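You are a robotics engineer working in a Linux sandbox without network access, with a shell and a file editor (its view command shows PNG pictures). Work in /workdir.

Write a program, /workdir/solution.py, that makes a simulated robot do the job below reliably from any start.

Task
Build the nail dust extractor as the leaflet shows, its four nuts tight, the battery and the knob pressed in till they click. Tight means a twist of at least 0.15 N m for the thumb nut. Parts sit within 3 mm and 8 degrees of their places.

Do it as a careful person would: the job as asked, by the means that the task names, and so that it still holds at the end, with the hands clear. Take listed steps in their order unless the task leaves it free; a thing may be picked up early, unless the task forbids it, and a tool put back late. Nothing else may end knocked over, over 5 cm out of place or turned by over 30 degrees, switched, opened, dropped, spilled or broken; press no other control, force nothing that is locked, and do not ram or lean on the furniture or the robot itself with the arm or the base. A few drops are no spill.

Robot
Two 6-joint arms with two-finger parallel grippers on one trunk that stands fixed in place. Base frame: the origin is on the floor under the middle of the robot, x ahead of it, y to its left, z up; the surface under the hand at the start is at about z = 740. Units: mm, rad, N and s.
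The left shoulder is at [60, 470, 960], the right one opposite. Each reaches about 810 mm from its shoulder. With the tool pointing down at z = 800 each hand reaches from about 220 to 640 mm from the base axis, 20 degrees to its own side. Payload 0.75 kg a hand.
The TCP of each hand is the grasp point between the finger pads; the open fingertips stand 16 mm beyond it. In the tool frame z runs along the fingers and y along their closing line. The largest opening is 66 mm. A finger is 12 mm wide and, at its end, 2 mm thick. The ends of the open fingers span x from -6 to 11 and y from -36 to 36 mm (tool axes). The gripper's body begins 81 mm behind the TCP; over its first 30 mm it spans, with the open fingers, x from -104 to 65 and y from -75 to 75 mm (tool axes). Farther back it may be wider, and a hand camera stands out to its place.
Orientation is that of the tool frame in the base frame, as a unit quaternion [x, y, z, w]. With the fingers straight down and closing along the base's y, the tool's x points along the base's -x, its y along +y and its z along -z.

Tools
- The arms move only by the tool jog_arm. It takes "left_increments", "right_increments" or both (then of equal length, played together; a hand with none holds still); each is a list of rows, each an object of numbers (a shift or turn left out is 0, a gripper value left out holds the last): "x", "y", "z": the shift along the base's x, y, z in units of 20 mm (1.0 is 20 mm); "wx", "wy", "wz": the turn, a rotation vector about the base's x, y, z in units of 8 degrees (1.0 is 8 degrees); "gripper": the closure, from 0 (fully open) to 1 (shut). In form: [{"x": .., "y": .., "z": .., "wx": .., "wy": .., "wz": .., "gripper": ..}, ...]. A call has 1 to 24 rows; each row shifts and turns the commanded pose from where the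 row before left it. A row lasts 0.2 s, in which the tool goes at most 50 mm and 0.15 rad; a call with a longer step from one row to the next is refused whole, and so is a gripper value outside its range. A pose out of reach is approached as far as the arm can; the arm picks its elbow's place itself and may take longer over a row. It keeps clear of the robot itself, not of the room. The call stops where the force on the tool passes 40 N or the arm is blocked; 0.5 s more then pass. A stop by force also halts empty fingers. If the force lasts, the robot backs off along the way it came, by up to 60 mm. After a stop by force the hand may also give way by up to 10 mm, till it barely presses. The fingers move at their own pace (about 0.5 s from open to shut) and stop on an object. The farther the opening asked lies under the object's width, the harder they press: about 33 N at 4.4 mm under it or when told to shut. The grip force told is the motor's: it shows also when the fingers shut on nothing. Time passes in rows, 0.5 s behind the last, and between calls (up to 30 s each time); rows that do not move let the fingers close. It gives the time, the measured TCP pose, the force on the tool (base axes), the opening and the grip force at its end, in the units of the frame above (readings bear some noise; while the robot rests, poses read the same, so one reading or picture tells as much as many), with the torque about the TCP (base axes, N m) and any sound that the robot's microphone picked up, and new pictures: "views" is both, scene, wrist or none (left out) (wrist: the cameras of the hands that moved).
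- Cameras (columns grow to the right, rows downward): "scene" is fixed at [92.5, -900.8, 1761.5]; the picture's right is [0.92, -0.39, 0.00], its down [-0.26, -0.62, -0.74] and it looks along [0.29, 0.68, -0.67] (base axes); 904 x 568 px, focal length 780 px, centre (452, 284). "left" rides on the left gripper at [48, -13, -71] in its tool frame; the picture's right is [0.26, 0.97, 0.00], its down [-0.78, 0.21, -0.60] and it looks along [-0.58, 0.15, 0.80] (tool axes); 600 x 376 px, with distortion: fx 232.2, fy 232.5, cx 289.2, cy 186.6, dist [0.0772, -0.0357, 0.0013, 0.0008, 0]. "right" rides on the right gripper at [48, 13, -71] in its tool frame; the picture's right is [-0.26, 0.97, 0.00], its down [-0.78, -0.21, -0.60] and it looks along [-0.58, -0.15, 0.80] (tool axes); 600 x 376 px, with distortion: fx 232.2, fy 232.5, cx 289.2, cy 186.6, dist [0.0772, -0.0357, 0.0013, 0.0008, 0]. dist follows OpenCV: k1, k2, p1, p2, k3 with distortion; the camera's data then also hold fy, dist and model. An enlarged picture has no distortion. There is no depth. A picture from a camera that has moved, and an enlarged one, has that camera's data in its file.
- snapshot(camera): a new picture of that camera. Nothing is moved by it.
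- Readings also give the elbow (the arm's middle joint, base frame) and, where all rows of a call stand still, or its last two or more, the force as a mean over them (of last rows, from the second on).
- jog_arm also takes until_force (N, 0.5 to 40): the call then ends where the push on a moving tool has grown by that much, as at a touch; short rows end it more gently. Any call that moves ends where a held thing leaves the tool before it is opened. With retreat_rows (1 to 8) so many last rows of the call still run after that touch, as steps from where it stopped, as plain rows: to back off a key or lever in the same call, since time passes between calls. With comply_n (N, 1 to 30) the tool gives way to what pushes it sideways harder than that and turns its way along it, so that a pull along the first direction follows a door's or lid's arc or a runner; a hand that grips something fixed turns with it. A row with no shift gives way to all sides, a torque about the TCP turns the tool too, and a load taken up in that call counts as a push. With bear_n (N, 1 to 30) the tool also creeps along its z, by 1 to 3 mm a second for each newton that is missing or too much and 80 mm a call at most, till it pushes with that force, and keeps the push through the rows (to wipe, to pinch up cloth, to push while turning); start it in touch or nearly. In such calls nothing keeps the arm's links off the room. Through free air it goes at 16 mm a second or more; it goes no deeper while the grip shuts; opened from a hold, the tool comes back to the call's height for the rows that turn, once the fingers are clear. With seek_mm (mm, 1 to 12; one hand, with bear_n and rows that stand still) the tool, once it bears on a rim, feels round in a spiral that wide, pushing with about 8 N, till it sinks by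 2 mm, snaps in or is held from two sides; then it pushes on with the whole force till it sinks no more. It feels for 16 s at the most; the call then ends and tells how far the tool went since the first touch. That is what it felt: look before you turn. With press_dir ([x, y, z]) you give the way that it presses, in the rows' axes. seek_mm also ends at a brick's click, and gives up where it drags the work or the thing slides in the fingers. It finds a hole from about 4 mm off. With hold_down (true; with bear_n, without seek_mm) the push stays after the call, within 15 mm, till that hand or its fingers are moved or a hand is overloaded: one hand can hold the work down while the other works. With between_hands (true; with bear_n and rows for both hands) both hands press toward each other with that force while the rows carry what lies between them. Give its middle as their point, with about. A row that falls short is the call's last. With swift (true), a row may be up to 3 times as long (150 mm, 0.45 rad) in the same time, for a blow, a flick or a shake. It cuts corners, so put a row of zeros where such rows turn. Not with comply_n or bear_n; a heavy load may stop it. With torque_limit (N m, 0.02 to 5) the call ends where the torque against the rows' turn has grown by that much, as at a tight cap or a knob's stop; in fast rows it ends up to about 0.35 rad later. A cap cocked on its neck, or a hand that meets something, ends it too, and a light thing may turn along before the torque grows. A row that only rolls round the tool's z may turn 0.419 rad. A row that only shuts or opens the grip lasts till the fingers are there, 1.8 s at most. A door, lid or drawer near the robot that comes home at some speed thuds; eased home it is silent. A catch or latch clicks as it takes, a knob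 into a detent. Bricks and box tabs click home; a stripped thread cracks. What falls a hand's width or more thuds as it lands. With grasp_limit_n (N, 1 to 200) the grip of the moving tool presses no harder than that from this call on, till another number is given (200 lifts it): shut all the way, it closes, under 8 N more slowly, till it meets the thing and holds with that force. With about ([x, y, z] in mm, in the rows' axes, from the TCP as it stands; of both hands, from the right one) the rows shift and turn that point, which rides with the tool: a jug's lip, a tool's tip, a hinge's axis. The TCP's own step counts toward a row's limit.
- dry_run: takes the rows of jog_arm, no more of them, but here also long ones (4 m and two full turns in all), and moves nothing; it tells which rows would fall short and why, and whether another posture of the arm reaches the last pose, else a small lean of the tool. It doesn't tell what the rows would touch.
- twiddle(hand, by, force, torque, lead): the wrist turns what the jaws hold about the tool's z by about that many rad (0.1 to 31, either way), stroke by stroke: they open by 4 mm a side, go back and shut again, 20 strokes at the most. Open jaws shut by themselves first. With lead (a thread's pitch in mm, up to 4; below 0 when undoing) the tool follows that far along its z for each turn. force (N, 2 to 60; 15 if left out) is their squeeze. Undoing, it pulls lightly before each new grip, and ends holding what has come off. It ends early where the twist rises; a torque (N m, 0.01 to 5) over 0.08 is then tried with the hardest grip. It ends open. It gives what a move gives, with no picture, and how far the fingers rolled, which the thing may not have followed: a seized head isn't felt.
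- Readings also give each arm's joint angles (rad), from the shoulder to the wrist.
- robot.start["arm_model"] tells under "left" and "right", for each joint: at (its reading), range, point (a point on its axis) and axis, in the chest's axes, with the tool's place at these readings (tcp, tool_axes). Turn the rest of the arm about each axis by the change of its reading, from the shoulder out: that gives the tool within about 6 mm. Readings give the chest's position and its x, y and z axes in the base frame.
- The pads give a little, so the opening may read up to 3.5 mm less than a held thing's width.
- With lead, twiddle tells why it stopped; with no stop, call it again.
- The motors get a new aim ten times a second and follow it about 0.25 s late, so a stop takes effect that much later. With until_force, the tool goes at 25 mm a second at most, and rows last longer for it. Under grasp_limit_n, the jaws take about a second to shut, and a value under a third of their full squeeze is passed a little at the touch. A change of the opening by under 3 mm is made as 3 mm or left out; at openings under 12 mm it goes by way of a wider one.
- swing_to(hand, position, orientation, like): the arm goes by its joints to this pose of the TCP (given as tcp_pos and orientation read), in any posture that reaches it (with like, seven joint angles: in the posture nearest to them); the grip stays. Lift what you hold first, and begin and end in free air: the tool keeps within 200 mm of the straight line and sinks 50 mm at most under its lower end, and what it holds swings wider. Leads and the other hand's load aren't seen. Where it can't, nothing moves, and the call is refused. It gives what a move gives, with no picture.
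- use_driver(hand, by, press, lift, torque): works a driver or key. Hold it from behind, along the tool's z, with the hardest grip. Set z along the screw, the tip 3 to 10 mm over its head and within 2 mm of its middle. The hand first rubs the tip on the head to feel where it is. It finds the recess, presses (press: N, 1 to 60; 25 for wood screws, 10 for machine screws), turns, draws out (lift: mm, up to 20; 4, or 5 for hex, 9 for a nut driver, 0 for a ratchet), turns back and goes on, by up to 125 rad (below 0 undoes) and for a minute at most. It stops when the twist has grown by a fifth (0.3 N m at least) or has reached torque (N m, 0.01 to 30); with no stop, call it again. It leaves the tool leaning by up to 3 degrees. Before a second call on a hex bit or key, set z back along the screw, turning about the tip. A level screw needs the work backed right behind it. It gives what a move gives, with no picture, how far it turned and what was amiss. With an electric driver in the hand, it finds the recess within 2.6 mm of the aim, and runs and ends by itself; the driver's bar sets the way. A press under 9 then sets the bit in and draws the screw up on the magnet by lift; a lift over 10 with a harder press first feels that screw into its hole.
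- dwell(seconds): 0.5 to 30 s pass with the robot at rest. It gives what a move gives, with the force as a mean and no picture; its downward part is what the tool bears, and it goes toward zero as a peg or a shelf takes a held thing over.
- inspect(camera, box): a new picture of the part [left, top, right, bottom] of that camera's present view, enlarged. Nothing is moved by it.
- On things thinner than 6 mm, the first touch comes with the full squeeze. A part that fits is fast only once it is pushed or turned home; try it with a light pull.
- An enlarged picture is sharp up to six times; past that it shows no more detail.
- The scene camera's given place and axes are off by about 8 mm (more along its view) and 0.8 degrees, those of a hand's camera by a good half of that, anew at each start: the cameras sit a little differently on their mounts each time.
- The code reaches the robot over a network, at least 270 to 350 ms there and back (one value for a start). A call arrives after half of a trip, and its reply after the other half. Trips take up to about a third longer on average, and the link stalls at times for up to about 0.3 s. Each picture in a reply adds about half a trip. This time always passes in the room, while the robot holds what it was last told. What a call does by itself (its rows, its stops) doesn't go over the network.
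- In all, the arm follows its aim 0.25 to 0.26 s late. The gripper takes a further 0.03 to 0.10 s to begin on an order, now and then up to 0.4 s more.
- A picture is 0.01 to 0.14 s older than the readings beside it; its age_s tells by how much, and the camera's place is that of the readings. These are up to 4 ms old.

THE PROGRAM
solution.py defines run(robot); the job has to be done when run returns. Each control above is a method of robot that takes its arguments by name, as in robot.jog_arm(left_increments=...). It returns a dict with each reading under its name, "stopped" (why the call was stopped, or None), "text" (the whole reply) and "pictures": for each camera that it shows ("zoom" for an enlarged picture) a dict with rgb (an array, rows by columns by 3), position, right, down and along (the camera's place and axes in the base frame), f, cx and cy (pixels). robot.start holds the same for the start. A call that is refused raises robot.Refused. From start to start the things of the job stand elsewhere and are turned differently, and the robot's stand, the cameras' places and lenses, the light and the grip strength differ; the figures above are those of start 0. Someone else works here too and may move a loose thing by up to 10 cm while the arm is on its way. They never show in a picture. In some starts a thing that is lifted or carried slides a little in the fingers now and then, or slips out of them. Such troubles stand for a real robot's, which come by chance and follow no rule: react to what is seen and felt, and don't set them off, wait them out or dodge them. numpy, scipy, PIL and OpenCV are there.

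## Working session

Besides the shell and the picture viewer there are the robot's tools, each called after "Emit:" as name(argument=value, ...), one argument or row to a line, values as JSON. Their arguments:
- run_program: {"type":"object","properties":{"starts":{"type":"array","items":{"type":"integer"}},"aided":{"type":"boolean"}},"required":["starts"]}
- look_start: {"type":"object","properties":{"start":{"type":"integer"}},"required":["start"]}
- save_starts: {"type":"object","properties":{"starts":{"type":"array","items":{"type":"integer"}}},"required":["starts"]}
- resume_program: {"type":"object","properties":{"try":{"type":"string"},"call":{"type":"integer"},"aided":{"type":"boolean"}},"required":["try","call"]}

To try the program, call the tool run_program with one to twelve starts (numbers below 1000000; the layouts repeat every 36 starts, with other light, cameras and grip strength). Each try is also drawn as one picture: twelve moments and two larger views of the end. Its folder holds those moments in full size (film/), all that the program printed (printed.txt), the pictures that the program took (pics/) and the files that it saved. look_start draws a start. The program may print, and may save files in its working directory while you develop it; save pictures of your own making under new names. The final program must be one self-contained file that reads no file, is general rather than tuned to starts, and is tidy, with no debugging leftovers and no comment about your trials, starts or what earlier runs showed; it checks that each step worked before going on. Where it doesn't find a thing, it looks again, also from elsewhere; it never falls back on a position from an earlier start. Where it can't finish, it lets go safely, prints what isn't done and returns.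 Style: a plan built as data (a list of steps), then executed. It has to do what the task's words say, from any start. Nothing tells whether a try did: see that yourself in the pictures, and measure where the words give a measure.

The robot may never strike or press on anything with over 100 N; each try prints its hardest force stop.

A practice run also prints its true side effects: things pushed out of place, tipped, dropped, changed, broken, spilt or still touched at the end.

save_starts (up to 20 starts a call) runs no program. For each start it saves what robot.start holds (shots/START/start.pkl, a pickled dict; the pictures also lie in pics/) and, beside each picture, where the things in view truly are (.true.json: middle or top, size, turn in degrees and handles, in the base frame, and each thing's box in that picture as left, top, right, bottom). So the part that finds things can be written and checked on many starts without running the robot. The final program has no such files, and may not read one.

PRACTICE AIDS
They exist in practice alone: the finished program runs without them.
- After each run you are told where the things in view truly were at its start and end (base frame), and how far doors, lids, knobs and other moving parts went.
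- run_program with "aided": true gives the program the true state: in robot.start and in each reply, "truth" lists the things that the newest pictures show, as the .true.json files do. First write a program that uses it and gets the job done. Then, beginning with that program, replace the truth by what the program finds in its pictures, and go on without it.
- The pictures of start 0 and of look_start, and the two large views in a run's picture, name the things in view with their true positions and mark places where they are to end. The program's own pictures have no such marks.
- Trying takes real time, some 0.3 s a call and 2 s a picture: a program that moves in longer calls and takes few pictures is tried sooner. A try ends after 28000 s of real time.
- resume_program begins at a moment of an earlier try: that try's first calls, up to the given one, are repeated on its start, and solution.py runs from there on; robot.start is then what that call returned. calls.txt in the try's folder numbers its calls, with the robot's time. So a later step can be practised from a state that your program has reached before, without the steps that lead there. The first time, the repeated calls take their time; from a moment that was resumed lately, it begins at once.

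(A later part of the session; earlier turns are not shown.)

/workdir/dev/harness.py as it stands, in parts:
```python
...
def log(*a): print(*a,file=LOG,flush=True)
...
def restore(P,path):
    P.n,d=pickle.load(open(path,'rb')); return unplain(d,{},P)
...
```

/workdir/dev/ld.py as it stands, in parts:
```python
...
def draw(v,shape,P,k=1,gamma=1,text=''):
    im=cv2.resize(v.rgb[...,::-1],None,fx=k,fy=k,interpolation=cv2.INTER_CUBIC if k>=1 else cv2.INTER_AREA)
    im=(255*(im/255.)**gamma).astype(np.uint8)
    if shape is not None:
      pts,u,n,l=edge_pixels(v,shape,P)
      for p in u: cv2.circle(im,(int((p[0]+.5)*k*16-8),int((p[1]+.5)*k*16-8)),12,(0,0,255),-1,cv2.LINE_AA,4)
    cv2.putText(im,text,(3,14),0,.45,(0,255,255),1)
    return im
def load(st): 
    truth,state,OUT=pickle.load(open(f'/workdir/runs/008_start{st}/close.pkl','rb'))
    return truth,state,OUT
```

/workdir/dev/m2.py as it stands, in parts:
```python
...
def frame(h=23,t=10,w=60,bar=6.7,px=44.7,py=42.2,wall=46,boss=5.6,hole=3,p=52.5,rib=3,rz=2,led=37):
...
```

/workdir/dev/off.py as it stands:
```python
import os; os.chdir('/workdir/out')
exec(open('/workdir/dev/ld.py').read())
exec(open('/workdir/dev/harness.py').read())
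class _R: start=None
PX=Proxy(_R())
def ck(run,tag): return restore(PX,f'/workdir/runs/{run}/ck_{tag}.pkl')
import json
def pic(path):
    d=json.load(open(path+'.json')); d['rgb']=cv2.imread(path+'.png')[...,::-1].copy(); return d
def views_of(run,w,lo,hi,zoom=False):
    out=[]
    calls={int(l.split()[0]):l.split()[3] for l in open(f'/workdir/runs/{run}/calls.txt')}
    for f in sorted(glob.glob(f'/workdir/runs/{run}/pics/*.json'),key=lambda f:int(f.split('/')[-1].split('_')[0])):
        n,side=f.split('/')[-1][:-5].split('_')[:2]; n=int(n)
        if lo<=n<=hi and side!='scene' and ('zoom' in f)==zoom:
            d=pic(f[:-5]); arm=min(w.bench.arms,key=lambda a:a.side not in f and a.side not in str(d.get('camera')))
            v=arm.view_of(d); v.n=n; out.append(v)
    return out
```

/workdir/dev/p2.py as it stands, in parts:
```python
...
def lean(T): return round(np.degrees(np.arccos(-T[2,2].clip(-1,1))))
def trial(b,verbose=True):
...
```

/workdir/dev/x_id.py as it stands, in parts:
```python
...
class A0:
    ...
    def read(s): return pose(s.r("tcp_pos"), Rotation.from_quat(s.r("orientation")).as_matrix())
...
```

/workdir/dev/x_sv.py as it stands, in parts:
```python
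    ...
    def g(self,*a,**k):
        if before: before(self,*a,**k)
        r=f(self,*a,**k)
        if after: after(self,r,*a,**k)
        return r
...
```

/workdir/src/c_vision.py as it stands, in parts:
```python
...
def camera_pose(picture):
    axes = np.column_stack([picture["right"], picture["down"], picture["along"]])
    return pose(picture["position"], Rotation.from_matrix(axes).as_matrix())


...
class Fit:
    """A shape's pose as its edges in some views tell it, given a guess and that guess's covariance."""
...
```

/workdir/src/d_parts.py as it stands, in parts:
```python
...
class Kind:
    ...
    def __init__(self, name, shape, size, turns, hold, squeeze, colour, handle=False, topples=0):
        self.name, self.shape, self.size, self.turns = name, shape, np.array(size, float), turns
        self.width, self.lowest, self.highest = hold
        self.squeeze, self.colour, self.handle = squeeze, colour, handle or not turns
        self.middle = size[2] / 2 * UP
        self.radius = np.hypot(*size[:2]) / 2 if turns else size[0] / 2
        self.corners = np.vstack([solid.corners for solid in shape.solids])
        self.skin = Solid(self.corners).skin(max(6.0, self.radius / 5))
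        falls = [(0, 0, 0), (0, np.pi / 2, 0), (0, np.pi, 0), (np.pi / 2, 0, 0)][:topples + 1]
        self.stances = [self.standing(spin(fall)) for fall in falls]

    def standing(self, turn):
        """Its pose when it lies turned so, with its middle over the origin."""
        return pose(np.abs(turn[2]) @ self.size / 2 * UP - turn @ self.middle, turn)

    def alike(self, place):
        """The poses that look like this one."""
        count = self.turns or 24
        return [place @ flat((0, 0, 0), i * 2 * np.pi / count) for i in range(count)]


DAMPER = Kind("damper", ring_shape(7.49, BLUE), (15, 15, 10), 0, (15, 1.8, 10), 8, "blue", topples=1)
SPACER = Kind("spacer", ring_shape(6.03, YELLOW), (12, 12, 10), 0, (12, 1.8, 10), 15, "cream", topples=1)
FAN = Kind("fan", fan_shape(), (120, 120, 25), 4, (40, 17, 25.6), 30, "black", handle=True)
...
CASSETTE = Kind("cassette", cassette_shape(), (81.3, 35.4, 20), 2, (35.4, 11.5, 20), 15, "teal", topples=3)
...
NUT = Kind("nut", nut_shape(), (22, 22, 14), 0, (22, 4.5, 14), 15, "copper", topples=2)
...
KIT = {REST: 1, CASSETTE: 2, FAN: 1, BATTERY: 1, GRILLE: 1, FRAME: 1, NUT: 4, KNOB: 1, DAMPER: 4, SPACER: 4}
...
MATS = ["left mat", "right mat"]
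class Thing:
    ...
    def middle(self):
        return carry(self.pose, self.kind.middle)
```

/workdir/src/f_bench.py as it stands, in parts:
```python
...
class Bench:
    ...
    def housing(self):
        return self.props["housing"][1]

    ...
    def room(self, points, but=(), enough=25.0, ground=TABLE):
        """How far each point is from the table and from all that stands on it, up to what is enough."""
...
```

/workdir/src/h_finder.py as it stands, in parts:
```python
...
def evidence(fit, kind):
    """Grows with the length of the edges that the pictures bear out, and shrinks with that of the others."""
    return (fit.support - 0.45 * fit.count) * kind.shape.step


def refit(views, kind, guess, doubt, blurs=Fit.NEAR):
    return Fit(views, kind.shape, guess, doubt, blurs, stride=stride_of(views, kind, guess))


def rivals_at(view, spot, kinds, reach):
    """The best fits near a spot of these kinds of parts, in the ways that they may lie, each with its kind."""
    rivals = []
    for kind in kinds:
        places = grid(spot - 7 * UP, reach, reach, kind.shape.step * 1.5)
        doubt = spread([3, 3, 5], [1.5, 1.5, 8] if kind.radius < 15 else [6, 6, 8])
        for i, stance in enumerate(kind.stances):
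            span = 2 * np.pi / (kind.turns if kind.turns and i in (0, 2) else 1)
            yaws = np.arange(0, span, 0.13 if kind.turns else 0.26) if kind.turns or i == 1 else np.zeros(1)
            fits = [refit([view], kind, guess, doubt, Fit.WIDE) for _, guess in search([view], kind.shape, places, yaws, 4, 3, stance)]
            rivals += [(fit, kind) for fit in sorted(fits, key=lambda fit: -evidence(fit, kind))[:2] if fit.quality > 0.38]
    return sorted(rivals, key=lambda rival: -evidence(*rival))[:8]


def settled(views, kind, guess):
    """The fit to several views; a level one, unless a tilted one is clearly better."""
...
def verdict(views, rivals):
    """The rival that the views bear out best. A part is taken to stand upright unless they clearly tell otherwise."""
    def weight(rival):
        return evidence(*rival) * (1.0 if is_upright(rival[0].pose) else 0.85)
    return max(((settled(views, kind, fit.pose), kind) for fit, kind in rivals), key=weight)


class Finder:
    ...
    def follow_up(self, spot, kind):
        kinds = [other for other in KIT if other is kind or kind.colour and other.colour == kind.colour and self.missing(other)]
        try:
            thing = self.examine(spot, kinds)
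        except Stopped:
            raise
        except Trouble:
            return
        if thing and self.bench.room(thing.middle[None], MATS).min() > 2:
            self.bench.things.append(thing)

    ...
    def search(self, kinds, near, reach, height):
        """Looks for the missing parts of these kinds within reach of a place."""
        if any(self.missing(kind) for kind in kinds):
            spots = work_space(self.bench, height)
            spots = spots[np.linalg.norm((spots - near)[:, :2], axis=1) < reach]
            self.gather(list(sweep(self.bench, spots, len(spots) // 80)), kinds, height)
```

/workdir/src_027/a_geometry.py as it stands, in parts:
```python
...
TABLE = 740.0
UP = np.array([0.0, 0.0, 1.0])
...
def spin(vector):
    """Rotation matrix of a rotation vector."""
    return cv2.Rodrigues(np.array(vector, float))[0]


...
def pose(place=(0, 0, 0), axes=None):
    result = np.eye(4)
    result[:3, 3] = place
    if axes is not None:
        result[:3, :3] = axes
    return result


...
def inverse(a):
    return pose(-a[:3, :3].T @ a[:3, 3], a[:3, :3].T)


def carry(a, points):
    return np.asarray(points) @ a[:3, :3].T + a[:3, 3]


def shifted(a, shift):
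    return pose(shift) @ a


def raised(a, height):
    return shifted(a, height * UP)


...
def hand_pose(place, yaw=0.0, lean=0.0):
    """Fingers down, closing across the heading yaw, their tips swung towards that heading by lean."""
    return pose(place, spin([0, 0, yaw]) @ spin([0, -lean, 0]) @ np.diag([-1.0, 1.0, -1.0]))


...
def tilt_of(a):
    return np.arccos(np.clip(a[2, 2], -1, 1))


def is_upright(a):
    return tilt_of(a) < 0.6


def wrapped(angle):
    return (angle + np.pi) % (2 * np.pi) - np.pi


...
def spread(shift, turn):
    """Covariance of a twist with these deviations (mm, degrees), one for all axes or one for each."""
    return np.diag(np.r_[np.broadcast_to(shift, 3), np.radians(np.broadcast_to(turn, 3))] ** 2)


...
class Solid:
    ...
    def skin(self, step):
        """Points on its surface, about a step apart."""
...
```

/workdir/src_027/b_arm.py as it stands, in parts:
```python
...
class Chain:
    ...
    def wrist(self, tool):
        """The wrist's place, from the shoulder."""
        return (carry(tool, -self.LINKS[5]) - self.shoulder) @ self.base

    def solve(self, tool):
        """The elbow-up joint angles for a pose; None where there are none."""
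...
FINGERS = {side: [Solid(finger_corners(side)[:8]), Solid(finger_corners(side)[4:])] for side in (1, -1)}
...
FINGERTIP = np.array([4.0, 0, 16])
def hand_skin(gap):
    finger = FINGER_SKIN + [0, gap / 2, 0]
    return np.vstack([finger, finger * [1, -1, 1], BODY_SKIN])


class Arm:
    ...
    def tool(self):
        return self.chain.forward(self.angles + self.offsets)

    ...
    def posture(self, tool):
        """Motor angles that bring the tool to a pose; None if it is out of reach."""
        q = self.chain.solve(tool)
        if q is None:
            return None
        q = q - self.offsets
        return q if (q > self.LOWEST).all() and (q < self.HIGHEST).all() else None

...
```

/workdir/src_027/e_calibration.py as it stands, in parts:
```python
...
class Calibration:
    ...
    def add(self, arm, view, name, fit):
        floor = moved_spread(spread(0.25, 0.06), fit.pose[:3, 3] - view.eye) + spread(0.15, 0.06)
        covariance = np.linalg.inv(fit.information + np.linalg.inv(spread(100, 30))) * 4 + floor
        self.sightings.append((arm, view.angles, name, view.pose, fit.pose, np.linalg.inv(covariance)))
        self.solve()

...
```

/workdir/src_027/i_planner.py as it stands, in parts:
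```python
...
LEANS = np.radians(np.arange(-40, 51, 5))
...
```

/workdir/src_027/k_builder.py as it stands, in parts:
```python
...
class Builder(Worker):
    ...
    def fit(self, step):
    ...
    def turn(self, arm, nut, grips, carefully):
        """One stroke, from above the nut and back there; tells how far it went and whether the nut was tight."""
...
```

```bash
cd /workdir && for s in 19 26 10; do echo == $s; grep -E "EX|SEARCH|STOP" runs/028_start$s/log.txt | grep -E "damper|spacer|STOP|None" | cut -c1-150; done
```

```text
== 19
 EX 227 [252.2 171.9 752. ] ['battery'] None
 EX 267 [445.2 317.1 752. ] ['damper'] ('damper', array([445.6, 316.3, 747.5]), 'tilt 0')
 EX 271 [518.3 523.6 752. ] ['damper'] None
 EX 275 [339.7 323.3 752. ] ['damper'] ('damper', array([339.9, 324.6, 740.2]), 'tilt 0')
 EX 279 [364.5 357.2 752. ] ['damper'] ('damper', array([365.9, 357.4, 740.4]), 'tilt 3')
 EX 287 [551.6 465.  752. ] ['spacer'] ('spacer', array([551.6, 464.1, 747.2]), 'tilt 0')
 EX 291 [401.7 243.7 752. ] ['spacer'] ('spacer', array([402.4, 243.7, 748.7]), 'tilt 0')
 EX 295 [431.1 484.2 752. ] ['spacer'] ('spacer', array([431.9, 482.7, 747.5]), 'tilt 0')
 EX 299 [325.  410.6 752. ] ['spacer'] ('spacer', array([325.4, 411.4, 740. ]), 'tilt 0')
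SEARCH 299 ['damper'] 700
 EX 418 [517.1 523.7 752. ] ['damper'] None
SEARCH 418 ['damper'] 700
 EX 527 [518.5 523.4 752. ] ['damper'] None
== 26
 EX 250 [451.4 214.2 752. ] ['damper'] ('damper', array([450.5, 214.3, 747.1]), 'tilt 0')
 EX 254 [452.1 474.6 752. ] ['damper'] ('damper', array([451.3, 478.7, 738. ]), 'tilt 0')
 EX 258 [325.5 447.7 752. ] ['damper'] ('damper', array([325.2, 450.4, 736.4]), 'tilt 0')
 EX 262 [318.2 347.3 752. ] ['damper'] ('damper', array([316.8, 347.3, 737.3]), 'tilt 0')
 EX 264 [457.9 456.7 752. ] ['damper'] None
 EX 266 [335.5 430.1 752. ] ['damper'] None
 EX 273 [378.1 -62.5 752. ] ['spacer'] ('spacer', array([379.9, -60.8, 741.5]), 'tilt 0')
 EX 277 [390.9 467.  752. ] ['spacer'] ('spacer', array([391.1, 470.5, 736.7]), 'tilt 0')
 EX 282 [343.3 -67.7 752. ] ['spacer'] ('spacer', array([344.7, -66.5, 741.8]), 'tilt 2')
 EX 286 [331.5 209.2 752. ] ['spacer'] ('spacer', array([334.4, 203.4, 737.4]), 'tilt 0')
 EX 290 [398.7 449.1 752. ] ['spacer'] ('spacer', array([391.2, 470.5, 736.6]), 'tilt 0')
SEARCH 290 ['damper', 'spacer'] 700
 EX 403 [327.6 451.6 752. ] ['damper'] ('damper', array([324.4, 450.7, 738.2]), 'tilt 0')
 EX 407 [393.3 467.4 752. ] ['spacer'] ('spacer', array([391.4, 470.9, 736.7]), 'tilt 2')
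 EX 409 [402.2 444.1 752. ] ['spacer'] None
SEARCH 409 ['spacer'] 700
 EX 539 [390.4 466.7 752. ] ['spacer'] ('spacer', array([390.7, 471.1, 736.5]), 'tilt 0')
 EX 541 [402.8 441.8 752. ] ['spacer'] None
 EX 543 [346.7 184.7 752. ] ['spacer'] None
== 10
 EX 221 [390.2 288.8 752. ] ['damper'] ('damper', array([389.9, 289.3, 746.1]), 'tilt 0')
 EX 225 [290.7 315.4 752. ] ['damper'] ('damper', array([288.2, 317.5, 739.2]), 'tilt 0')
 EX 229 [258.2 322.5 752. ] ['damper'] ('damper', array([254.6, 323.1, 738.6]), 'tilt 0')
 EX 233 [323.6  50.9 752. ] ['damper'] ('damper', array([325.4,  52.3, 739.3]), 'tilt 0')
 EX 237 [362.6 449.2 752. ] ['spacer'] ('spacer', array([362.7, 449.2, 746.1]), 'tilt 0')
 EX 241 [259.9 242.3 752. ] ['spacer'] ('spacer', array([260.3, 246.6, 736.8]), 'tilt 0')
 EX 245 [273.5 444.7 752. ] ['spacer'] ('spacer', array([271.3, 443.4, 736.5]), 'tilt 0')
 EX 249 [278.2 407.  752. ] ['spacer'] ('spacer', array([276.4, 404.4, 735.6]), 'tilt 0')
 EX 253 [261.4 256.  752. ] ['spacer'] ('spacer', array([260. , 247.8, 739.4]), 'tilt 0')
 EX 257 [273.1 388.6 752. ] ['spacer'] ('spacer', array([275.7, 405.3, 738.2]), 'tilt 0')
 EX 259 [285.1 384.8 752. ] ['spacer'] None
SEARCH 259 ['spacer'] 700
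 EX 356 [274.5 439.3 752. ] ['spacer'] ('spacer', array([271.2, 443.7, 737.3]), 'tilt 0')
```

```bash
cd /workdir && ls runs/028_start19/pics | grep zoom | tail -30 | tr '\n' ' '; grep -h -o '"name": "fan damper"[^}]*}' shots/19/pics/*.true.json | head; python - <<'E'
import json,glob
for i in range(36):
    T={}
    for f in glob.glob(f'/workdir/shots/{i}/pics/*.true.json'):
        for t in json.load(open(f))['things']: T[(t['name'],tuple(t['centre']))]=t
    print(i,[(t['name'].split()[-1],t['tilt']) for t in T.values() if t['tilt']>2],end='; ')
E
```

```text
325_zoom.json 325_zoom.png 327_zoom.json 327_zoom.png 330_zoom.json 330_zoom.png 332_zoom.json 332_zoom.png 334_zoom.json 334_zoom.png 336_zoom.json 336_zoom.png 338_zoom.json 338_zoom.png 340_zoom.json 340_zoom.png 342_zoom.json 342_zoom.png 344_zoom.json 344_zoom.png 346_zoom.json 346_zoom.png 470_zoom.json 470_zoom.png 472_zoom.json 472_zoom.png 583_zoom.json 583_zoom.png 585_zoom.json 585_zoom.png "name": "fan damper", "centre": [369.0, 354.0, 745.0], "size": [15.0, 14.0, 10.0], "yaw": 73.0, "tilt": 0, "foot_top_z": [740.0, 750.0], "box": [398, 110, 410, 121]}
"name": "fan damper", "centre": [448.0, 313.0, 753.0], "size": [15.0, 14.0, 10.0], "yaw": 100.0, "tilt": 0, "foot_top_z": [748.0, 758.0], "box": [354, 152, 365, 163]}
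"name": "fan damper", "centre": [343.0, 322.0, 745.0], "size": [15.0, 14.0, 10.0], "yaw": 6.0, "tilt": 0, "foot_top_z": [740.0, 750.0], "box": [387, 87, 401, 101]}
"name": "fan damper", "centre": [369.0, 354.0, 745.0], "size": [15.0, 14.0, 10.0], "yaw": 73.0, "tilt": 0, "foot_top_z": [740.0, 750.0], "box": [605, 24, 620, 41]}
"name": "fan damper", "centre": [448.0, 313.0, 753.0], "size": [15.0, 14.0, 10.0], "yaw": 100.0, "tilt": 0, "foot_top_z": [748.0, 758.0], "box": [569, 85, 586, 98]}
"name": "fan damper", "centre": [343.0, 322.0, 745.0], "size": [15.0, 14.0, 10.0], "yaw": 6.0, "tilt": 0, "foot_top_z": [740.0, 750.0], "box": [591, 8, 608, 25]}
"name": "fan damper", "centre": [369.0, 354.0, 745.0], "size": [15.0, 14.0, 10.0], "yaw": 73.0, "tilt": 0, "foot_top_z": [740.0, 750.0]}
"name": "fan damper", "centre": [448.0, 313.0, 753.0], "size": [15.0, 14.0, 10.0], "yaw": 100.0, "tilt": 0, "foot_top_z": [748.0, 758.0]}
"name": "fan damper", "centre": [343.0, 322.0, 745.0], "size": [15.0, 14.0, 10.0], "yaw": 6.0, "tilt": 0, "foot_top_z": [740.0, 750.0]}
0 [('cassette', 7), ('rest', 9)]; 1 [('cassette', 10), ('rest', 9)]; 2 [('fan', 5), ('cassette', 8)]; 3 [('fan', 4)]; 4 [('cassette', 10)]; 5 [('spacer', 180)]; 6 []; 7 [('damper', 90), ('cassette', 6)]; 8 [('fan', 5), ('cassette', 7), ('cassette', 7)]; 9 [('fan', 6)]; 10 [('fan', 5), ('cassette', 7)]; 11 [('rest', 4)]; 12 []; 13 [('cassette', 17), ('cassette', 7)]; 14 [('rest', 5)]; 15 [('fan', 5)]; 16 [('cassette', 9)]; 17 [('damper', 90), ('cassette', 10), ('rest', 4)]; 18 [('cassette', 7)]; 19 [('fan', 6), ('rest', 6)]; 20 [('fan', 6), ('cassette', 8), ('rest', 6)]; 21 [('cassette', 7)]; 22 [('fan', 4)]; 23 [('damper', 90), ('cassette', 10)]; 24 []; 25 [('rest', 12)]; 26 []; 27 []; 28 [('fan', 5)]; 29 [('rest', 4)]; 30 [];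 31 []; 32 [('damper', 90), ('spacer', 90), ('fan', 4)]; 33 [('cassette', 7)]; 34 [('damper', 90), ('fan', 6), ('cassette', 6)]; 35 [('damper', 90), ('rest', 15)]; 
```

```bash
cd /workdir && ls runs/028_start19/pics | grep zoom.png | sed 's/_zoom.png//' | sort -n | tr '\n' ' '; cat dev/mont.py; python - <<'E'
import cv2,numpy as np
ims=[cv2.resize(cv2.imread(f'/workdir/runs/028_start19/pics/{n}_zoom.png'),(400,400)) for n in (470,472,583,585)]
cv2.imwrite('/workdir/out/m.png',np.hstack(ims))
E
```

```text
013 017 021 024 028 032 037 041 044 048 053 057 064 068 072 075 080 084 087 091 094 248 250 252 254 256 259 262 264 267 269 272 274 277 279 282 285 288 290 292 294 297 299 301 303 305 307 311 313 315 317 319 321 323 325 327 330 332 334 336 338 340 342 344 346 470 472 583 585 import sys,cv2,numpy as np
# mont.py out cols scale files...
out,cols,sc=sys.argv[1],int(sys.argv[2]),float(sys.argv[3])
ims=[]
for f in sys.argv[4:]:
    im=cv2.imread(f); im=cv2.resize(im,None,fx=sc,fy=sc,interpolation=cv2.INTER_AREA if sc<1 else cv2.INTER_CUBIC)
    cv2.putText(im,f.split('/')[-1][:-4],(3,14),0,.5,(0,255,255),1); ims.append(im)
h=max(i.shape[0] for i in ims); w=max(i.shape[1] for i in ims)
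rows=(len(ims)+cols-1)//cols
M=np.zeros((rows*h,cols*w,3),np.uint8)
for k,i in enumerate(ims): M[k//cols*h:k//cols*h+i.shape[0],k%cols*w:k%cols*w+i.shape[1]]=i
cv2.imwrite(out,M)
```

View /workdir/out/m.png

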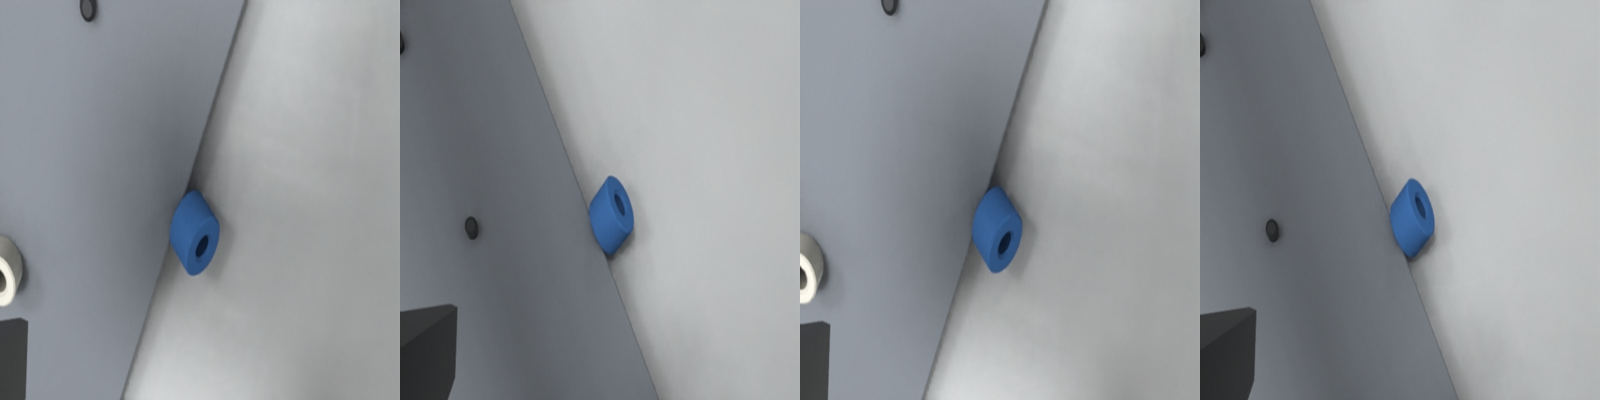

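```bash
cd /workdir
cat > dev/p4.py <<'E'
import os; os.environ['OPENBLAS_NUM_THREADS']='1'
exec(open('/workdir/dev/off.py').read())
exec(open('/workdir/dev/p2.py').read().split("def lean(T)")[1].join(['def lean(T)','']).split("if __name__")[0])
def real(st):
    f=sorted(glob.glob(f'/workdir/runs/*_start{st}/ck_00.pkl'))[-1]
    return restore(PX,f).bench
if __name__=='__main__':
  for st in map(int,sys.argv[1:]):
    b=real(st); t0=time.time(); out=trial(b,False)
    print(st,b.middle[:2].round(),' '.join(out),'%.0fs'%(time.time()-t0),flush=True)
E
(python dev/p4.py 0 1 3 7 10 16 > out/a.txt 2>&1 &) ; python dev/p4.py 19 22 25 26 27 28; sleep 5; cat out/a.txt
```

```text
19 [512.  49.] cR0/0>L25/25 cR0/0>L25/25 wR6/0>L40/40 6s
22 [466.  98.] cR0/0>L35/35 cFAIL[ 214. -284.] wR0/0>L10/10 8s
25 [491.   0.] dFAIL[156.  64.] cR0/0>R40/40 cFAIL[ 207. -465.] wFAIL[ -29. -444.] 8s
26 [523.  12.] cFAIL[ 116. -389.] wFAIL[-124. -351.] 6s
27 [478.  -4.] sFAIL[159.  92.] wFAIL[-126. -332.] 6s
28 [507. 151.] cR0/0>L5/5 cFAIL[ 163. -511.] gL50/50>L0/0 bR0/0>L20/20 wR0/0>L10/10 7s
0 [509. 161.] cR0/0>L25/25 cFAIL[ 180. -442.] gL50/50>L0/0 bR0/0>L20/20 7s
1 [468.  -2.] dFAIL[151.  90.] wR9/0>L40/40 8s
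3 [460.  54.] dFAIL[172.  69.] cR30/30>L20/20 cR0/0>L20/20 wR0/0>L20/20 7s
7 [459.  -1.] dL9/5>L35/55 nFAIL[147. -77.] wR40/40 13s
```

```bash
cd /workdir && cat > dev/p5.py <<'E'
exec(open('/workdir/dev/p4.py').read().rsplit("if __name__",1)[0])
def rough(kind,place,opening):
    out=[]
    skews=np.radians([-20,-10,0,10,20])
    yaws=np.arange(36)*np.pi/18 if kind.handle else np.r_[skews,skews+np.pi]
    offs=[0] if kind.handle else [-25,0,25]
    for yaw,l,r,o in itertools.product(yaws,LEANS,np.radians(np.arange(-25,26,5)),offs):
        T=hand_pose((0,0,0),yaw,l)@pose(axes=spin([r,0,0]))
        tips=carry(T,[(x,y*opening/2,16) for x in (-1,9) for y in (-1,1)])
        tipz=carry(T,FINGERTIP)[2]-tips[:,2].min()+1.5
        hi=tipz+abs(T[2,1])*kind.width/2-5*abs(T[2,0])
        if hi>kind.size[2]-2.5: continue
        mid=max(tipz+1.5,kind.size[2]/2)
        T=shifted(T,np.r_[o,0,mid]-carry(T,FINGERTIP-UP*(mid-tipz)/abs(T[2,2])))
        out.append((place@T,np.degrees([yaw,l,r]),o))
    return out
for st,k,rel in ((1,DAMPER,(151,90)),(3,DAMPER,(172,69)),(25,DAMPER,(156,64)),(27,SPACER,(159,92)),(16,DAMPER,(159,72)),(7,NUT,(147,-77)),(22,CASSETTE,(214,-284)),(25,CASSETTE,(207,-465)),(26,CASSETTE,(116,-389)),(28,CASSETTE,(163,-511)),(0,CASSETTE,(180,-442))):
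    b=real(st); th=min((t for t in b.things if t.kind is k),key=lambda t:np.linalg.norm((t.middle-b.middle)[:2]-rel))
    op=k.width+(7 if k.handle else 12); skin=hand_skin(op); R=[]; need=np.clip(0.07*(16-skin[:,2])-3,-3,8)
    G=rough(k,th.pose,op); T=np.array([g[0] for g in G])
    for arm in b.arms:
        w=np.linalg.norm(T[:,:3,3]-199.7*T[:,:3,2]-arm.chain.shoulder,axis=1)
        for i in np.flatnonzero((w<602)&(T[:,2,2]<-0.6)):
            t=T[i]
            if not all(arm.posture(raised(t,h)) is not None for h in (0,40,-12)): continue
            pts=carry(t,skin); m=b.room(pts,[th],12,-100)-np.maximum(need+2,1); g=(pts[:,2]-TABLE-need-8*(skin[:,2]<-20))+3*(skin[:,2]>0)
            R.append((min(m.min(),g.min()),arm.side,G[i][1],G[i][2],lean(t),skin[m.argmin()],m.min(),g.min()))
    print(st,k.name,th.pose[:3,3],len(R))
    seen=set()
    for r in sorted(R,key=lambda r:-r[0]):
        key=abs(round(r[2][2]))
        if key not in seen: seen.add(key); print('   %.1f'%r[0],*r[1:6],'%.1f %.1f'%r[6:])
E
python dev/p5.py
```

```text
1 damper [619.   87.9 740.3] 585
   1.7 left [320.  40.  25.] 0 46 [  6.2 -35.8 -42.7] 1.7 7.3
   -1.0 left [270.  50. -10.] 0 51 [-20.3 -34.1 -34.7] -1.0 0.5
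   -1.3 left [310.  40.  15.] 0 42 [  3.2 -36.1 -44.2] -1.3 7.5
   -2.3 left [320.  40.  20.] 0 44 [ 10.9 -35.1 -39.3] -2.3 7.4
   -4.9 left [300.  40.   5.] 0 40 [-12.  -37.4 -59.4] -4.9 7.7
   -5.1 left [290.  45.   0.] 0 45 [-22.  -37.3 -52.7] -5.1 7.8
3 damper [631.6 122.5 739.6] 673
   0.0 left [150. -25. -20.] 0 32 [-21.2 -30.6 -37.2] 0.0 6.6
   -0.1 left [150. -25. -15.] 0 29 [-22.   37.4 -70.7] -0.1 6.7
   -0.6 left [270.  40. -10.] 0 41 [-12.5 -57.  -81. ] -0.6 6.9
   -2.5 left [250.  40. -25.] 0 46 [ 55. -24. -59.] -2.5 6.6
   -2.5 left [130. -25.  -5.] 0 25 [-27.5  69.7 -81. ] -2.5 6.9
   -5.4 left [290.  45.   0.] 0 45 [  0. -57. -81.] -5.4 7.1
25 damper [647.3  64.6 738.5] 103
   -21.1 left [300.  50.  -5.] 0 50 [ -0.3 -37.4 -59.4] -21.1 -0.0
   -21.4 left [270.  45. -25.] 0 50 [-16.  -37.3 -56.7] -21.4 0.3
   -21.5 left [330.  50.  20.] 0 53 [ 23.3 -37.3 -50. ] -21.5 -5.3
   -22.1 left [320.  50.  10.] 0 51 [  9.1 -37.4 -59.4] -22.1 -1.4
   -23.3 left [290.  40. -15.] 0 42 [  4.4 -37.4 -59.4] -23.3 5.7
   -23.5 left [310.  50.   0.] 0 50 [  3.  -37.4 -64.8] -23.5 0.9
27 spacer [637.2  87.6 741.5] 389
   -2.6 left [330.  35.  20.] 0 40 [ 15.7 -34.7 -44.7] -2.6 8.6
   -3.5 left [330.  40.  25.] 0 46 [ 64.   24.  -68.8] -3.5 8.5
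   -3.9 left [290.  45.  -5.] 0 45 [-24.8 -35.8 -56.2] -3.9 8.9
   -4.3 left [300.  40.   0.] 0 40 [-12.  -35.9 -59.4] -4.3 9.0
   -5.3 left [320.  35.  10.] 0 36 [  8.2 -35.8 -54. ] -5.3 8.8
   -5.9 left [320.  45.  15.] 0 47 [ 67.  24. -72.] -5.9 8.3
16 damper [661.3 112.1 740.3] 236
   -12.8 left [180. -30. -20.] 0 36 [-24.   37.4 -60.3] -12.8 7.4
   -12.9 left [180. -30. -15.] 0 33 [-24.   37.4 -60.3] -12.9 7.5
   -13.1 left [290.  45. -10.] 0 46 [  8.  -37.4 -72.9] -13.1 7.6
   -13.1 left [340.  40.  25.] 0 46 [ 23.1 -37.4 -68.9] -13.1 7.3
   -14.8 left [300.  50.   0.] 0 50 [ 12.  -76.  -83.9] -14.8 2.8
   -15.7 left [300.  40.  -5.] 0 40 [ 19.4 -37.5 -74.3] -15.7 7.7
7 nut [605.4 -78.3 740.3] 741
   2.0 right [ 10.  20. -20.] 0 28 [ -75.  -24. -146.] 2.0 7.3
   1.0 right [ 20.  25. -25.] 0 35 [ 21.   31.7 -25.8] 1.0 7.2
   0.4 right [ 10.  20. -15.] 0 25 [ 13.9  40.8 -50. ] 0.4 7.4
   -3.1 right [ 20.  25. -10.] 0 27 [ 22.3  33.4 -30.2] -3.1 7.6
   -5.1 right [70. 40. -5.] 0 40 [ 10.1  37.7 -34.8] -5.1 7.7
   -8.4 right [70. 40.  0.] 0 40 [ 10.1  37.7 -34.8] -8.4 7.8
22 cassette [ 679.9 -186.5  738.1] 109
   2.0 right [-20.  20.  20.] -25 28 [ -75.  -24. -146.] 2.0 5.1
   2.0 right [-20.  25.  25.] -25 35 [ -75.  -24. -146.] 2.0 5.0
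25 cassette [ 697.4 -464.4  740. ] 1035
   2.0 right [-20.  -5.  20.] -25 21 [ -75.  -24. -146.] 2.0 7.0
   2.0 right [-20.   0.  15.] -25 15 [ -75.  -24. -146.] 2.0 7.1
   2.0 right [-20.  10.  10.] -25 14 [ -75.  -24. -146.] 2.0 7.2
   2.0 right [-20.  20.   5.] -25 21 [ -75.  -24. -146.] 2.0 7.4
   2.0 right [-20.  25.  25.] -25 35 [ -75.  -24. -146.] 2.0 6.9
26 cassette [ 639.5 -377.5  750.9] 2624
   2.0 right [-20. -35.  20.] -25 40 [ -75.  -24. -146.] 2.0 16.1
   2.0 right [-20. -30.  15.] -25 33 [ -75.  -24. -146.] 2.0 18.1
   2.0 right [-20. -30.  25.] -25 38 [ -75.  -24. -146.] 2.0 17.9
   2.0 right [-20. -25.  10.] -25 27 [ -75.  -24. -146.] 2.0 18.2
   2.0 right [-20. -15.   5.] -25 16 [ -75.  -24. -146.] 2.0 18.3
   2.0 right [-20.  -5.   0.] -25 5 [ -75.  -24. -146.] 2.0 18.4
28 cassette [ 669.9 -359.7  739.8] 1560
   2.0 right [-20. -35.  20.] -25 40 [ -75.  -24. -146.] 2.0 5.0
   2.0 right [-20. -35.  25.] -25 42 [ -75.  -24. -146.] 2.0 2.3
   2.0 right [-20. -25.  15.] -25 29 [ -75.  -24. -146.] 2.0 6.9
   2.0 right [-20. -15.  10.] 25 18 [ -75.  -24. -146.] 2.0 7.0
   2.0 right [-20.  10.   5.] 25 11 [ -75.  -24. -146.] 2.0 7.2
   2.0 right [ 10. -30.   0.] 25 30 [ -75.  -24. -146.] 2.0 7.3
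0 cassette [ 688.6 -280.2  745.9] 630
   2.0 right [-20. -40.  25.] 0 40 [ -75.  -24. -146.] 2.0 13.0
   2.0 right [-20. -25.  20.] 25 26 [ -75.  -24. -146.] 2.0 16.6
   2.0 right [-10. -30.  15.] 25 27 [ -75.  -24. -146.] 2.0 16.3
   2.0 right [  0. -30.  10.] 25 26 [ -75.  -24. -146.] 2.0 16.0
   2.0 right [ 20. -40.   5.] -25 35 [ -75.  -24. -146.] 2.0 9.3
   2.0 right [200.  35.   0.] 25 29 [ -75.  -24. -146.] 2.0 15.2
```

```bash
cd /workdir && cp -r src src_028 && python - <<'E'
import re
def sub(f,a,b):
    s=open(f).read(); assert s.count(a)==1,(f,a,s.count(a)); open(f,'w').write(s.replace(a,b))
sub('src/a_geometry.py',"    return tilt_of(a) < 0.6\n","    return tilt_of(a) < 0.38\n")
sub('src/d_parts.py',"""        self.stances = [self.standing(spin(fall)) for fall in falls]

    def standing(self, turn):
        \"\"\"Its pose when it lies turned so, with its middle over the origin.\"\"\"
        return pose(np.abs(turn[2]) @ self.size / 2 * UP - turn @ self.middle, turn)
""","""        self.stances = [self.standing(spin(fall)) for fall in falls]
        self.leanings = [] if turns else [self.standing(spin([0, tilt, 0])) for tilt in (0.45, 0.95)]
        self.reversible = topples == 1

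    def extent(self, direction):
        \"\"\"Its size along a direction of its own frame.\"\"\"
        if self.turns:
            return np.abs(direction) @ self.size
        return self.size[0] * np.hypot(*direction[:2]) + self.size[2] * abs(direction[2])

    def standing(self, turn):
        \"\"\"Its pose when it lies turned so, with its middle over the origin.\"\"\"
        return pose(self.extent(turn[2]) / 2 * UP - turn @ self.middle, turn)
""")
sub('src/h_finder.py',"""        doubt = spread([3, 3, 5], [1.5, 1.5, 8] if kind.radius < 15 else [6, 6, 8])
        for i, stance in enumerate(kind.stances):
            span = 2 * np.pi / (kind.turns if kind.turns and i in (0, 2) else 1)
            yaws = np.arange(0, span, 0.13 if kind.turns else 0.26) if kind.turns or i == 1 else np.zeros(1)
            fits = [refit([view], kind, guess, doubt, Fit.WIDE) for _, guess in search([view], kind.shape, places, yaws, 4, 3, stance)]
            rivals += [(fit, kind) for fit in sorted(fits, key=lambda fit: -evidence(fit, kind))[:2] if fit.quality > 0.38]
""","""        for stance in sorted(kind.stances + kind.leanings, key=lambda stance: not is_level(stance)):
            if not is_level(stance) and any(fit.quality > 0.72 for fit, other in rivals if other is kind):
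                break
            span = 2 * np.pi / ((kind.turns or 99) if is_level(stance) else 1)
            doubt = spread([3, 3, 5], [1.5, 1.5, 8] if is_level(stance) and not kind.turns else [6, 6, 8])
            guesses = search([view], kind.shape, places, np.arange(0, span, 0.13 if kind.turns else 0.26), 4, 3, stance)
            fits = [refit([view], kind, guess, doubt, Fit.WIDE) for _, guess in guesses]
            rivals += [(fit, kind) for fit in sorted(fits, key=lambda fit: -evidence(fit, kind))[:2] if fit.quality > 0.38]
""")
sub('src/a_geometry.py',"def wrapped(angle):","def is_level(a):\n    return abs(a[2, 2]) > 0.93\n\n\ndef wrapped(angle):")
sub('src/h_finder.py',"self.bench.room(thing.middle[None], MATS).min() > 2","self.bench.room(thing.middle[None], MATS, ground=0).min() > 2")
E
cat > dev/e1.py <<'E'
import os; os.environ['OPENBLAS_NUM_THREADS']='1'
exec(open('/workdir/dev/off.py').read()); cv2.setNumThreads(1)
import re,time
def cases(run):
    w=ck(run,'00'); L=open(f'/workdir/runs/{run}/log.txt').read().split('\n')
    calls=[l.split()[3] for l in open(f'/workdir/runs/{run}/calls.txt')]
    Z=views_of(run,w,0,9999,True); zi=[i+1 for i,c in enumerate(calls) if c=='inspect']; byc=dict(zip(zi,Z))
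    last=int([l for l in L if l.startswith('calib')][0].split()[1])
    for l in L:
        m=re.match(r' EX (\d+) \[(.*?)\] (\[.*?\]) (.*)',l)
        if m:
            n=int(m[1]); V=[byc[c] for c in zi if last<c<=n]; last=n
            for v in V: v.covers=[(s,v.tool@pose([0,sd*33,0]),1.5) for sd in (1,-1) for s in FINGERS[sd]]
            yield np.array(m[2].split(),float),[k for nm in eval(m[3]) for k in KIT if k.name==nm],V,m[4]
if __name__=='__main__':
  for run in sys.argv[1:]:
    for spot,kinds,V,res in cases(run):
        if not V: continue
        t=time.process_time(); r=max(k.radius for k in kinds); R=rivals_at(V[0],spot,kinds,10+0.45*r); t1=time.process_time()
        out=''
        if R and len(V)>1:
            f,k=verdict(V[:2],R); out='%s q%.2f tilt %.0f %s'%(k.name,f.quality,np.degrees(tilt_of(f.pose)),f.pose[:3,3])
        print(kinds[0].name,len(R),[(round(f.quality,2),round(np.degrees(tilt_of(f.pose)))) for f,k in R[:3]],'->',out,'| %.1f %.1f |'%(t1-t,time.process_time()-t1),res[-10:])
E
(python dev/e1.py 028_start7 > out/a.txt 2>&1 &); python dev/e1.py 028_start19; cat out/a.txt
```

```text
Traceback (most recent call last):
  File "/workdir/dev/e1.py", line 17, in <module>
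    for spot,kinds,V,res in cases(run):
                            ~~~~~^^^^^
  File "/workdir/dev/e1.py", line 7, in cases
    Z=views_of(run,w,0,9999,True); zi=[i+1 for i,c in enumerate(calls) if c=='inspect']; byc=dict(zip(zi,Z))
  File "<string>", line 17, in views_of
  File "/workdir/src/b_arm.py", line 254, in view_of
    tool = self.chain.forward(q + self.offsets)
                              ~~^~~~~~~~~~~~~~
TypeError: unsupported operand type(s) for +: 'NoneType' and 'float'Traceback (most recent call last):
  File "/workdir/dev/e1.py", line 17, in <module>
    for spot,kinds,V,res in cases(run):
                            ~~~~~^^^^^
  File "/workdir/dev/e1.py", line 7, in cases
    Z=views_of(run,w,0,9999,True); zi=[i+1 for i,c in enumerate(calls) if c=='inspect']; byc=dict(zip(zi,Z))
  File "<string>", line 17, in views_of
  File "/workdir/src/b_arm.py", line 254, in view_of
    tool = self.chain.forward(q + self.offsets)
                              ~~^~~~~~~~~~~~~~
TypeError: unsupported operand type(s) for +: 'NoneType' and 'float'
```

```bash
cd /workdir && cat runs/028_start19/pics/470_zoom.json | head -c 600; echo; python - <<'E'
s=open('/workdir/dev/off.py').read()
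s=s.replace("arm=min(w.bench.arms,key=lambda a:a.side not in f and a.side not in str(d.get('camera')))","arm=min(w.bench.arms,key=lambda a:a.side not in f+str(d.get('of'))+str(d.get('camera'))+str(d.get('name')))")
open('/workdir/dev/off.py','w').write(s)
E
```

```text
{"position": [453.1, 501.9, 916.6], "right": [-0.3909, 0.9168, -0.0823], "down": [0.6239, 0.3296, 0.7086], "along": [0.6767, 0.2256, -0.7009], "f": 729.4, "cx": 285.1, "cy": 509.2, "age_s": 0.052}
```

```bash
cd /workdir && python - <<'E'
s=open('/workdir/dev/off.py').read()
s=s.replace("arm=min(w.bench.arms,key=lambda a:a.side not in f+str(d.get('of'))+str(d.get('camera'))+str(d.get('name')))",
"arm=min(w.bench.arms,key=lambda a:(a.side not in f,a.chain.solve(camera_pose(d)@inverse(a.nominal_mount)) is None,np.linalg.norm(a.chain.wrist(camera_pose(d)@inverse(a.nominal_mount)))))")
open('/workdir/dev/off.py','w').write(s)
E
(python dev/e1.py 028_start7 > out/a.txt 2>&1 &); python dev/e1.py 028_start19; sleep 3; cat out/a.txt
```

```text
wrist rest 4 [(np.float64(0.87), 6), (np.float64(0.87), 6), (np.float64(0.75), 173)] -> wrist rest q0.87 tilt 6 [ 409.5 -378.1  748.1] | 0.6 0.3 |  'tilt 6')
cassette 4 [(np.float64(0.79), 2), (np.float64(0.78), 3), (np.float64(0.81), 177)] -> cassette q0.76 tilt 0 [ 392.7 -147.4  749.4] | 0.6 0.3 |  'tilt 0')
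cassette 4 [(np.float64(0.85), 1), (np.float64(0.85), 1), (np.float64(0.83), 177)] -> cassette q0.83 tilt 0 [ 582.9 -493.3  739.9] | 0.6 0.3 |  'tilt 0')
fan 7 [(np.float64(0.83), 6), (np.float64(0.83), 6), (np.float64(0.53), 166)] -> fan q0.88 tilt 6 [695.1 471.8 746.1] | 2.4 0.6 |  'tilt 6')
battery 0 [] ->  | 1.3 0.0 | None
battery 4 [(np.float64(0.89), 2), (np.float64(0.89), 2), (np.float64(0.89), 178)] -> battery q0.78 tilt 2 [ 495.9 -284.1  747.8] | 0.6 0.3 |  'tilt 2')
grille 2 [(np.float64(0.96), 0), (np.float64(0.96), 0)] -> grille q0.96 tilt 0 [ 552.7 -168.7  755.7] | 0.6 0.4 |  'tilt 0')
frame 2 [(np.float64(0.87), 0), (np.float64(0.86), 0)] -> frame q0.86 tilt 0 [596.7 286.3 747.3] | 0.4 0.3 |  'tilt 0')
nut 8 [(np.float64(0.85), 1), (np.float64(0.85), 1), (np.float64(0.66), 180)] -> knob q0.76 tilt 0 [ 315.7 -215.   740.3] | 1.4 0.4 |  'tilt 0')
nut 4 [(np.float64(0.74), 0), (np.float64(0.74), 0), (np.float64(0.68), 179)] -> nut q0.77 tilt 0 [354.6 -53.1 739.8] | 0.3 0.2 |  'tilt 0')
nut 4 [(np.float64(0.76), 0), (np.float64(0.76), 0), (np.float64(0.63), 179)] -> nut q0.78 tilt 0 [ 486.7 -339.4  747.8] | 0.3 0.2 |  'tilt 0')
nut 4 [(np.float64(0.74), 1), (np.float64(0.74), 1), (np.float64(0.65), 179)] -> nut q0.34 tilt 180 [333.5  90.6 760.3] | 0.3 0.2 |  'tilt 0')
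nut 4 [(np.float64(0.74), 1), (np.float64(0.73), 1), (np.float64(0.69), 179)] -> nut q0.43 tilt 0 [324.4  27.  740.8] | 0.3 0.2 |  'tilt 0')
damper 2 [(np.float64(0.87), 0), (np.float64(0.87), 0)] -> damper q0.88 tilt 0 [445.6 316.3 747.5] | 0.2 0.1 |  'tilt 0')
damper 2 [(np.float64(0.81), 99), (np.float64(0.81), 99)] -> damper q0.48 tilt 100 [518.6 520.7 746.9] | 0.5 0.1 | None
damper 2 [(np.float64(0.85), 1), (np.float64(0.85), 2)] -> damper q0.76 tilt 0 [339.9 324.6 740.2] | 0.2 0.1 |  'tilt 0')
damper 2 [(np.float64(0.89), 0), (np.float64(0.89), 0)] -> damper q0.77 tilt 3 [365.9 357.4 740.4] | 0.2 0.1 |  'tilt 3')
spacer 0 [] ->  | 0.7 0.0 |  'tilt 0')
spacer 2 [(np.float64(0.77), 1), (np.float64(0.77), 1)] -> spacer q0.78 tilt 0 [402.4 243.7 748.7] | 0.2 0.1 |  'tilt 0')
spacer 2 [(np.float64(0.78), 0), (np.float64(0.78), 0)] -> spacer q0.81 tilt 0 [431.9 482.7 747.5] | 0.1 0.1 |  'tilt 0')
spacer 7 [(np.float64(0.67), 3), (np.float64(0.67), 0), (np.float64(0.67), 0)] -> spacer q0.70 tilt 0 [325.4 411.4 740. ] | 0.9 0.3 |  'tilt 0')
damper 2 [(np.float64(0.78), 108), (np.float64(0.53), 99)] -> damper q0.53 tilt 110 [518.1 521.  747.8] | 0.4 0.1 | None
damper 2 [(np.float64(0.77), 108), (np.float64(0.77), 108)] -> damper q0.53 tilt 111 [518.  520.9 747.7] | 0.5 0.1 | None
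```

```bash
cd /workdir && python - <<'E'
def sub(f,a,b):
    s=open(f).read(); assert s.count(a)==1,(f,a,s.count(a)); open(f,'w').write(s.replace(a,b))
sub('src/h_finder.py',"any(fit.quality > 0.72 for fit, other in rivals if other is kind):","any(fit.quality > 0.72 and is_level(fit.pose) for fit, other in rivals if other is kind):")
E
cat > dev/e2.py <<'E'
exec(open('/workdir/dev/e1.py').read().rsplit("if __name__",1)[0])
ims=[]
for spot,kinds,V,res in cases('028_start19'):
    if kinds[0] is DAMPER and 'None' in res:
        R=rivals_at(V[0],spot,kinds,13); print([(round(f.quality,2),round(np.degrees(tilt_of(f.pose)))) for f,k in R])
        for f,k in R:
            g=settled(V,k,f.pose); print('   %.2f'%g.quality,round(np.degrees(tilt_of(g.pose))),g.pose[:3,2],carry(g.pose,k.middle))
        f,k=verdict(V,R); ims+=[draw(v,k.shape,f.pose,1) for v in V]
tile([cv2.resize(i,(500,500)) for i in ims],3,'/workdir/out/m.png')
E
python dev/e2.py
```

```text
[(np.float64(0.81), 40), (np.float64(0.81), 40), (np.float64(0.76), 43), (np.float64(0.75), 43), (np.float64(0.81), 99), (np.float64(0.81), 99)]
   0.80 44 [0.1 0.7 0.7] [519.9 525.4 747.2]
   0.80 44 [0.1 0.7 0.7] [519.9 525.4 747.2]
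   0.80 44 [0.1 0.7 0.7] [519.9 525.4 747.2]
   0.80 44 [0.1 0.7 0.7] [519.9 525.4 747.2]
   0.46 98 [ 0.3  0.9 -0.1] [519.7 524.8 747.7]
   0.47 98 [ 0.3  0.9 -0.1] [519.8 524.9 747.6]
[(np.float64(0.81), 42), (np.float64(0.8), 43), (np.float64(0.79), 45), (np.float64(0.79), 45), (np.float64(0.78), 108), (np.float64(0.77), 108)]
   0.78 44 [0.1 0.7 0.7] [519.8 525.2 748.1]
   0.78 44 [0.1 0.7 0.7] [519.8 525.2 748.1]
   0.78 44 [0.1 0.7 0.7] [519.8 525.2 748.1]
   0.78 44 [0.1 0.7 0.7] [519.8 525.2 748.1]
   0.53 110 [ 0.5  0.8 -0.3] [520.5 525.  746.1]
   0.53 110 [ 0.5  0.8 -0.3] [520.5 525.  746.1]
[(np.float64(0.81), 41), (np.float64(0.8), 43), (np.float64(0.79), 45), (np.float64(0.79), 45), (np.float64(0.77), 108), (np.float64(0.77), 108)]
   0.79 43 [0.1 0.7 0.7] [519.9 525.2 747.5]
   0.79 44 [0.1 0.7 0.7] [519.9 525.2 747.5]
   0.79 44 [0.1 0.7 0.7] [519.9 525.2 747.5]
   0.79 44 [0.1 0.7 0.7] [519.9 525.2 747.5]
   0.53 111 [ 0.5  0.8 -0.4] [520.3 525.  745.9]
   0.52 111 [ 0.5  0.8 -0.4] [520.3 525.  746. ]
```

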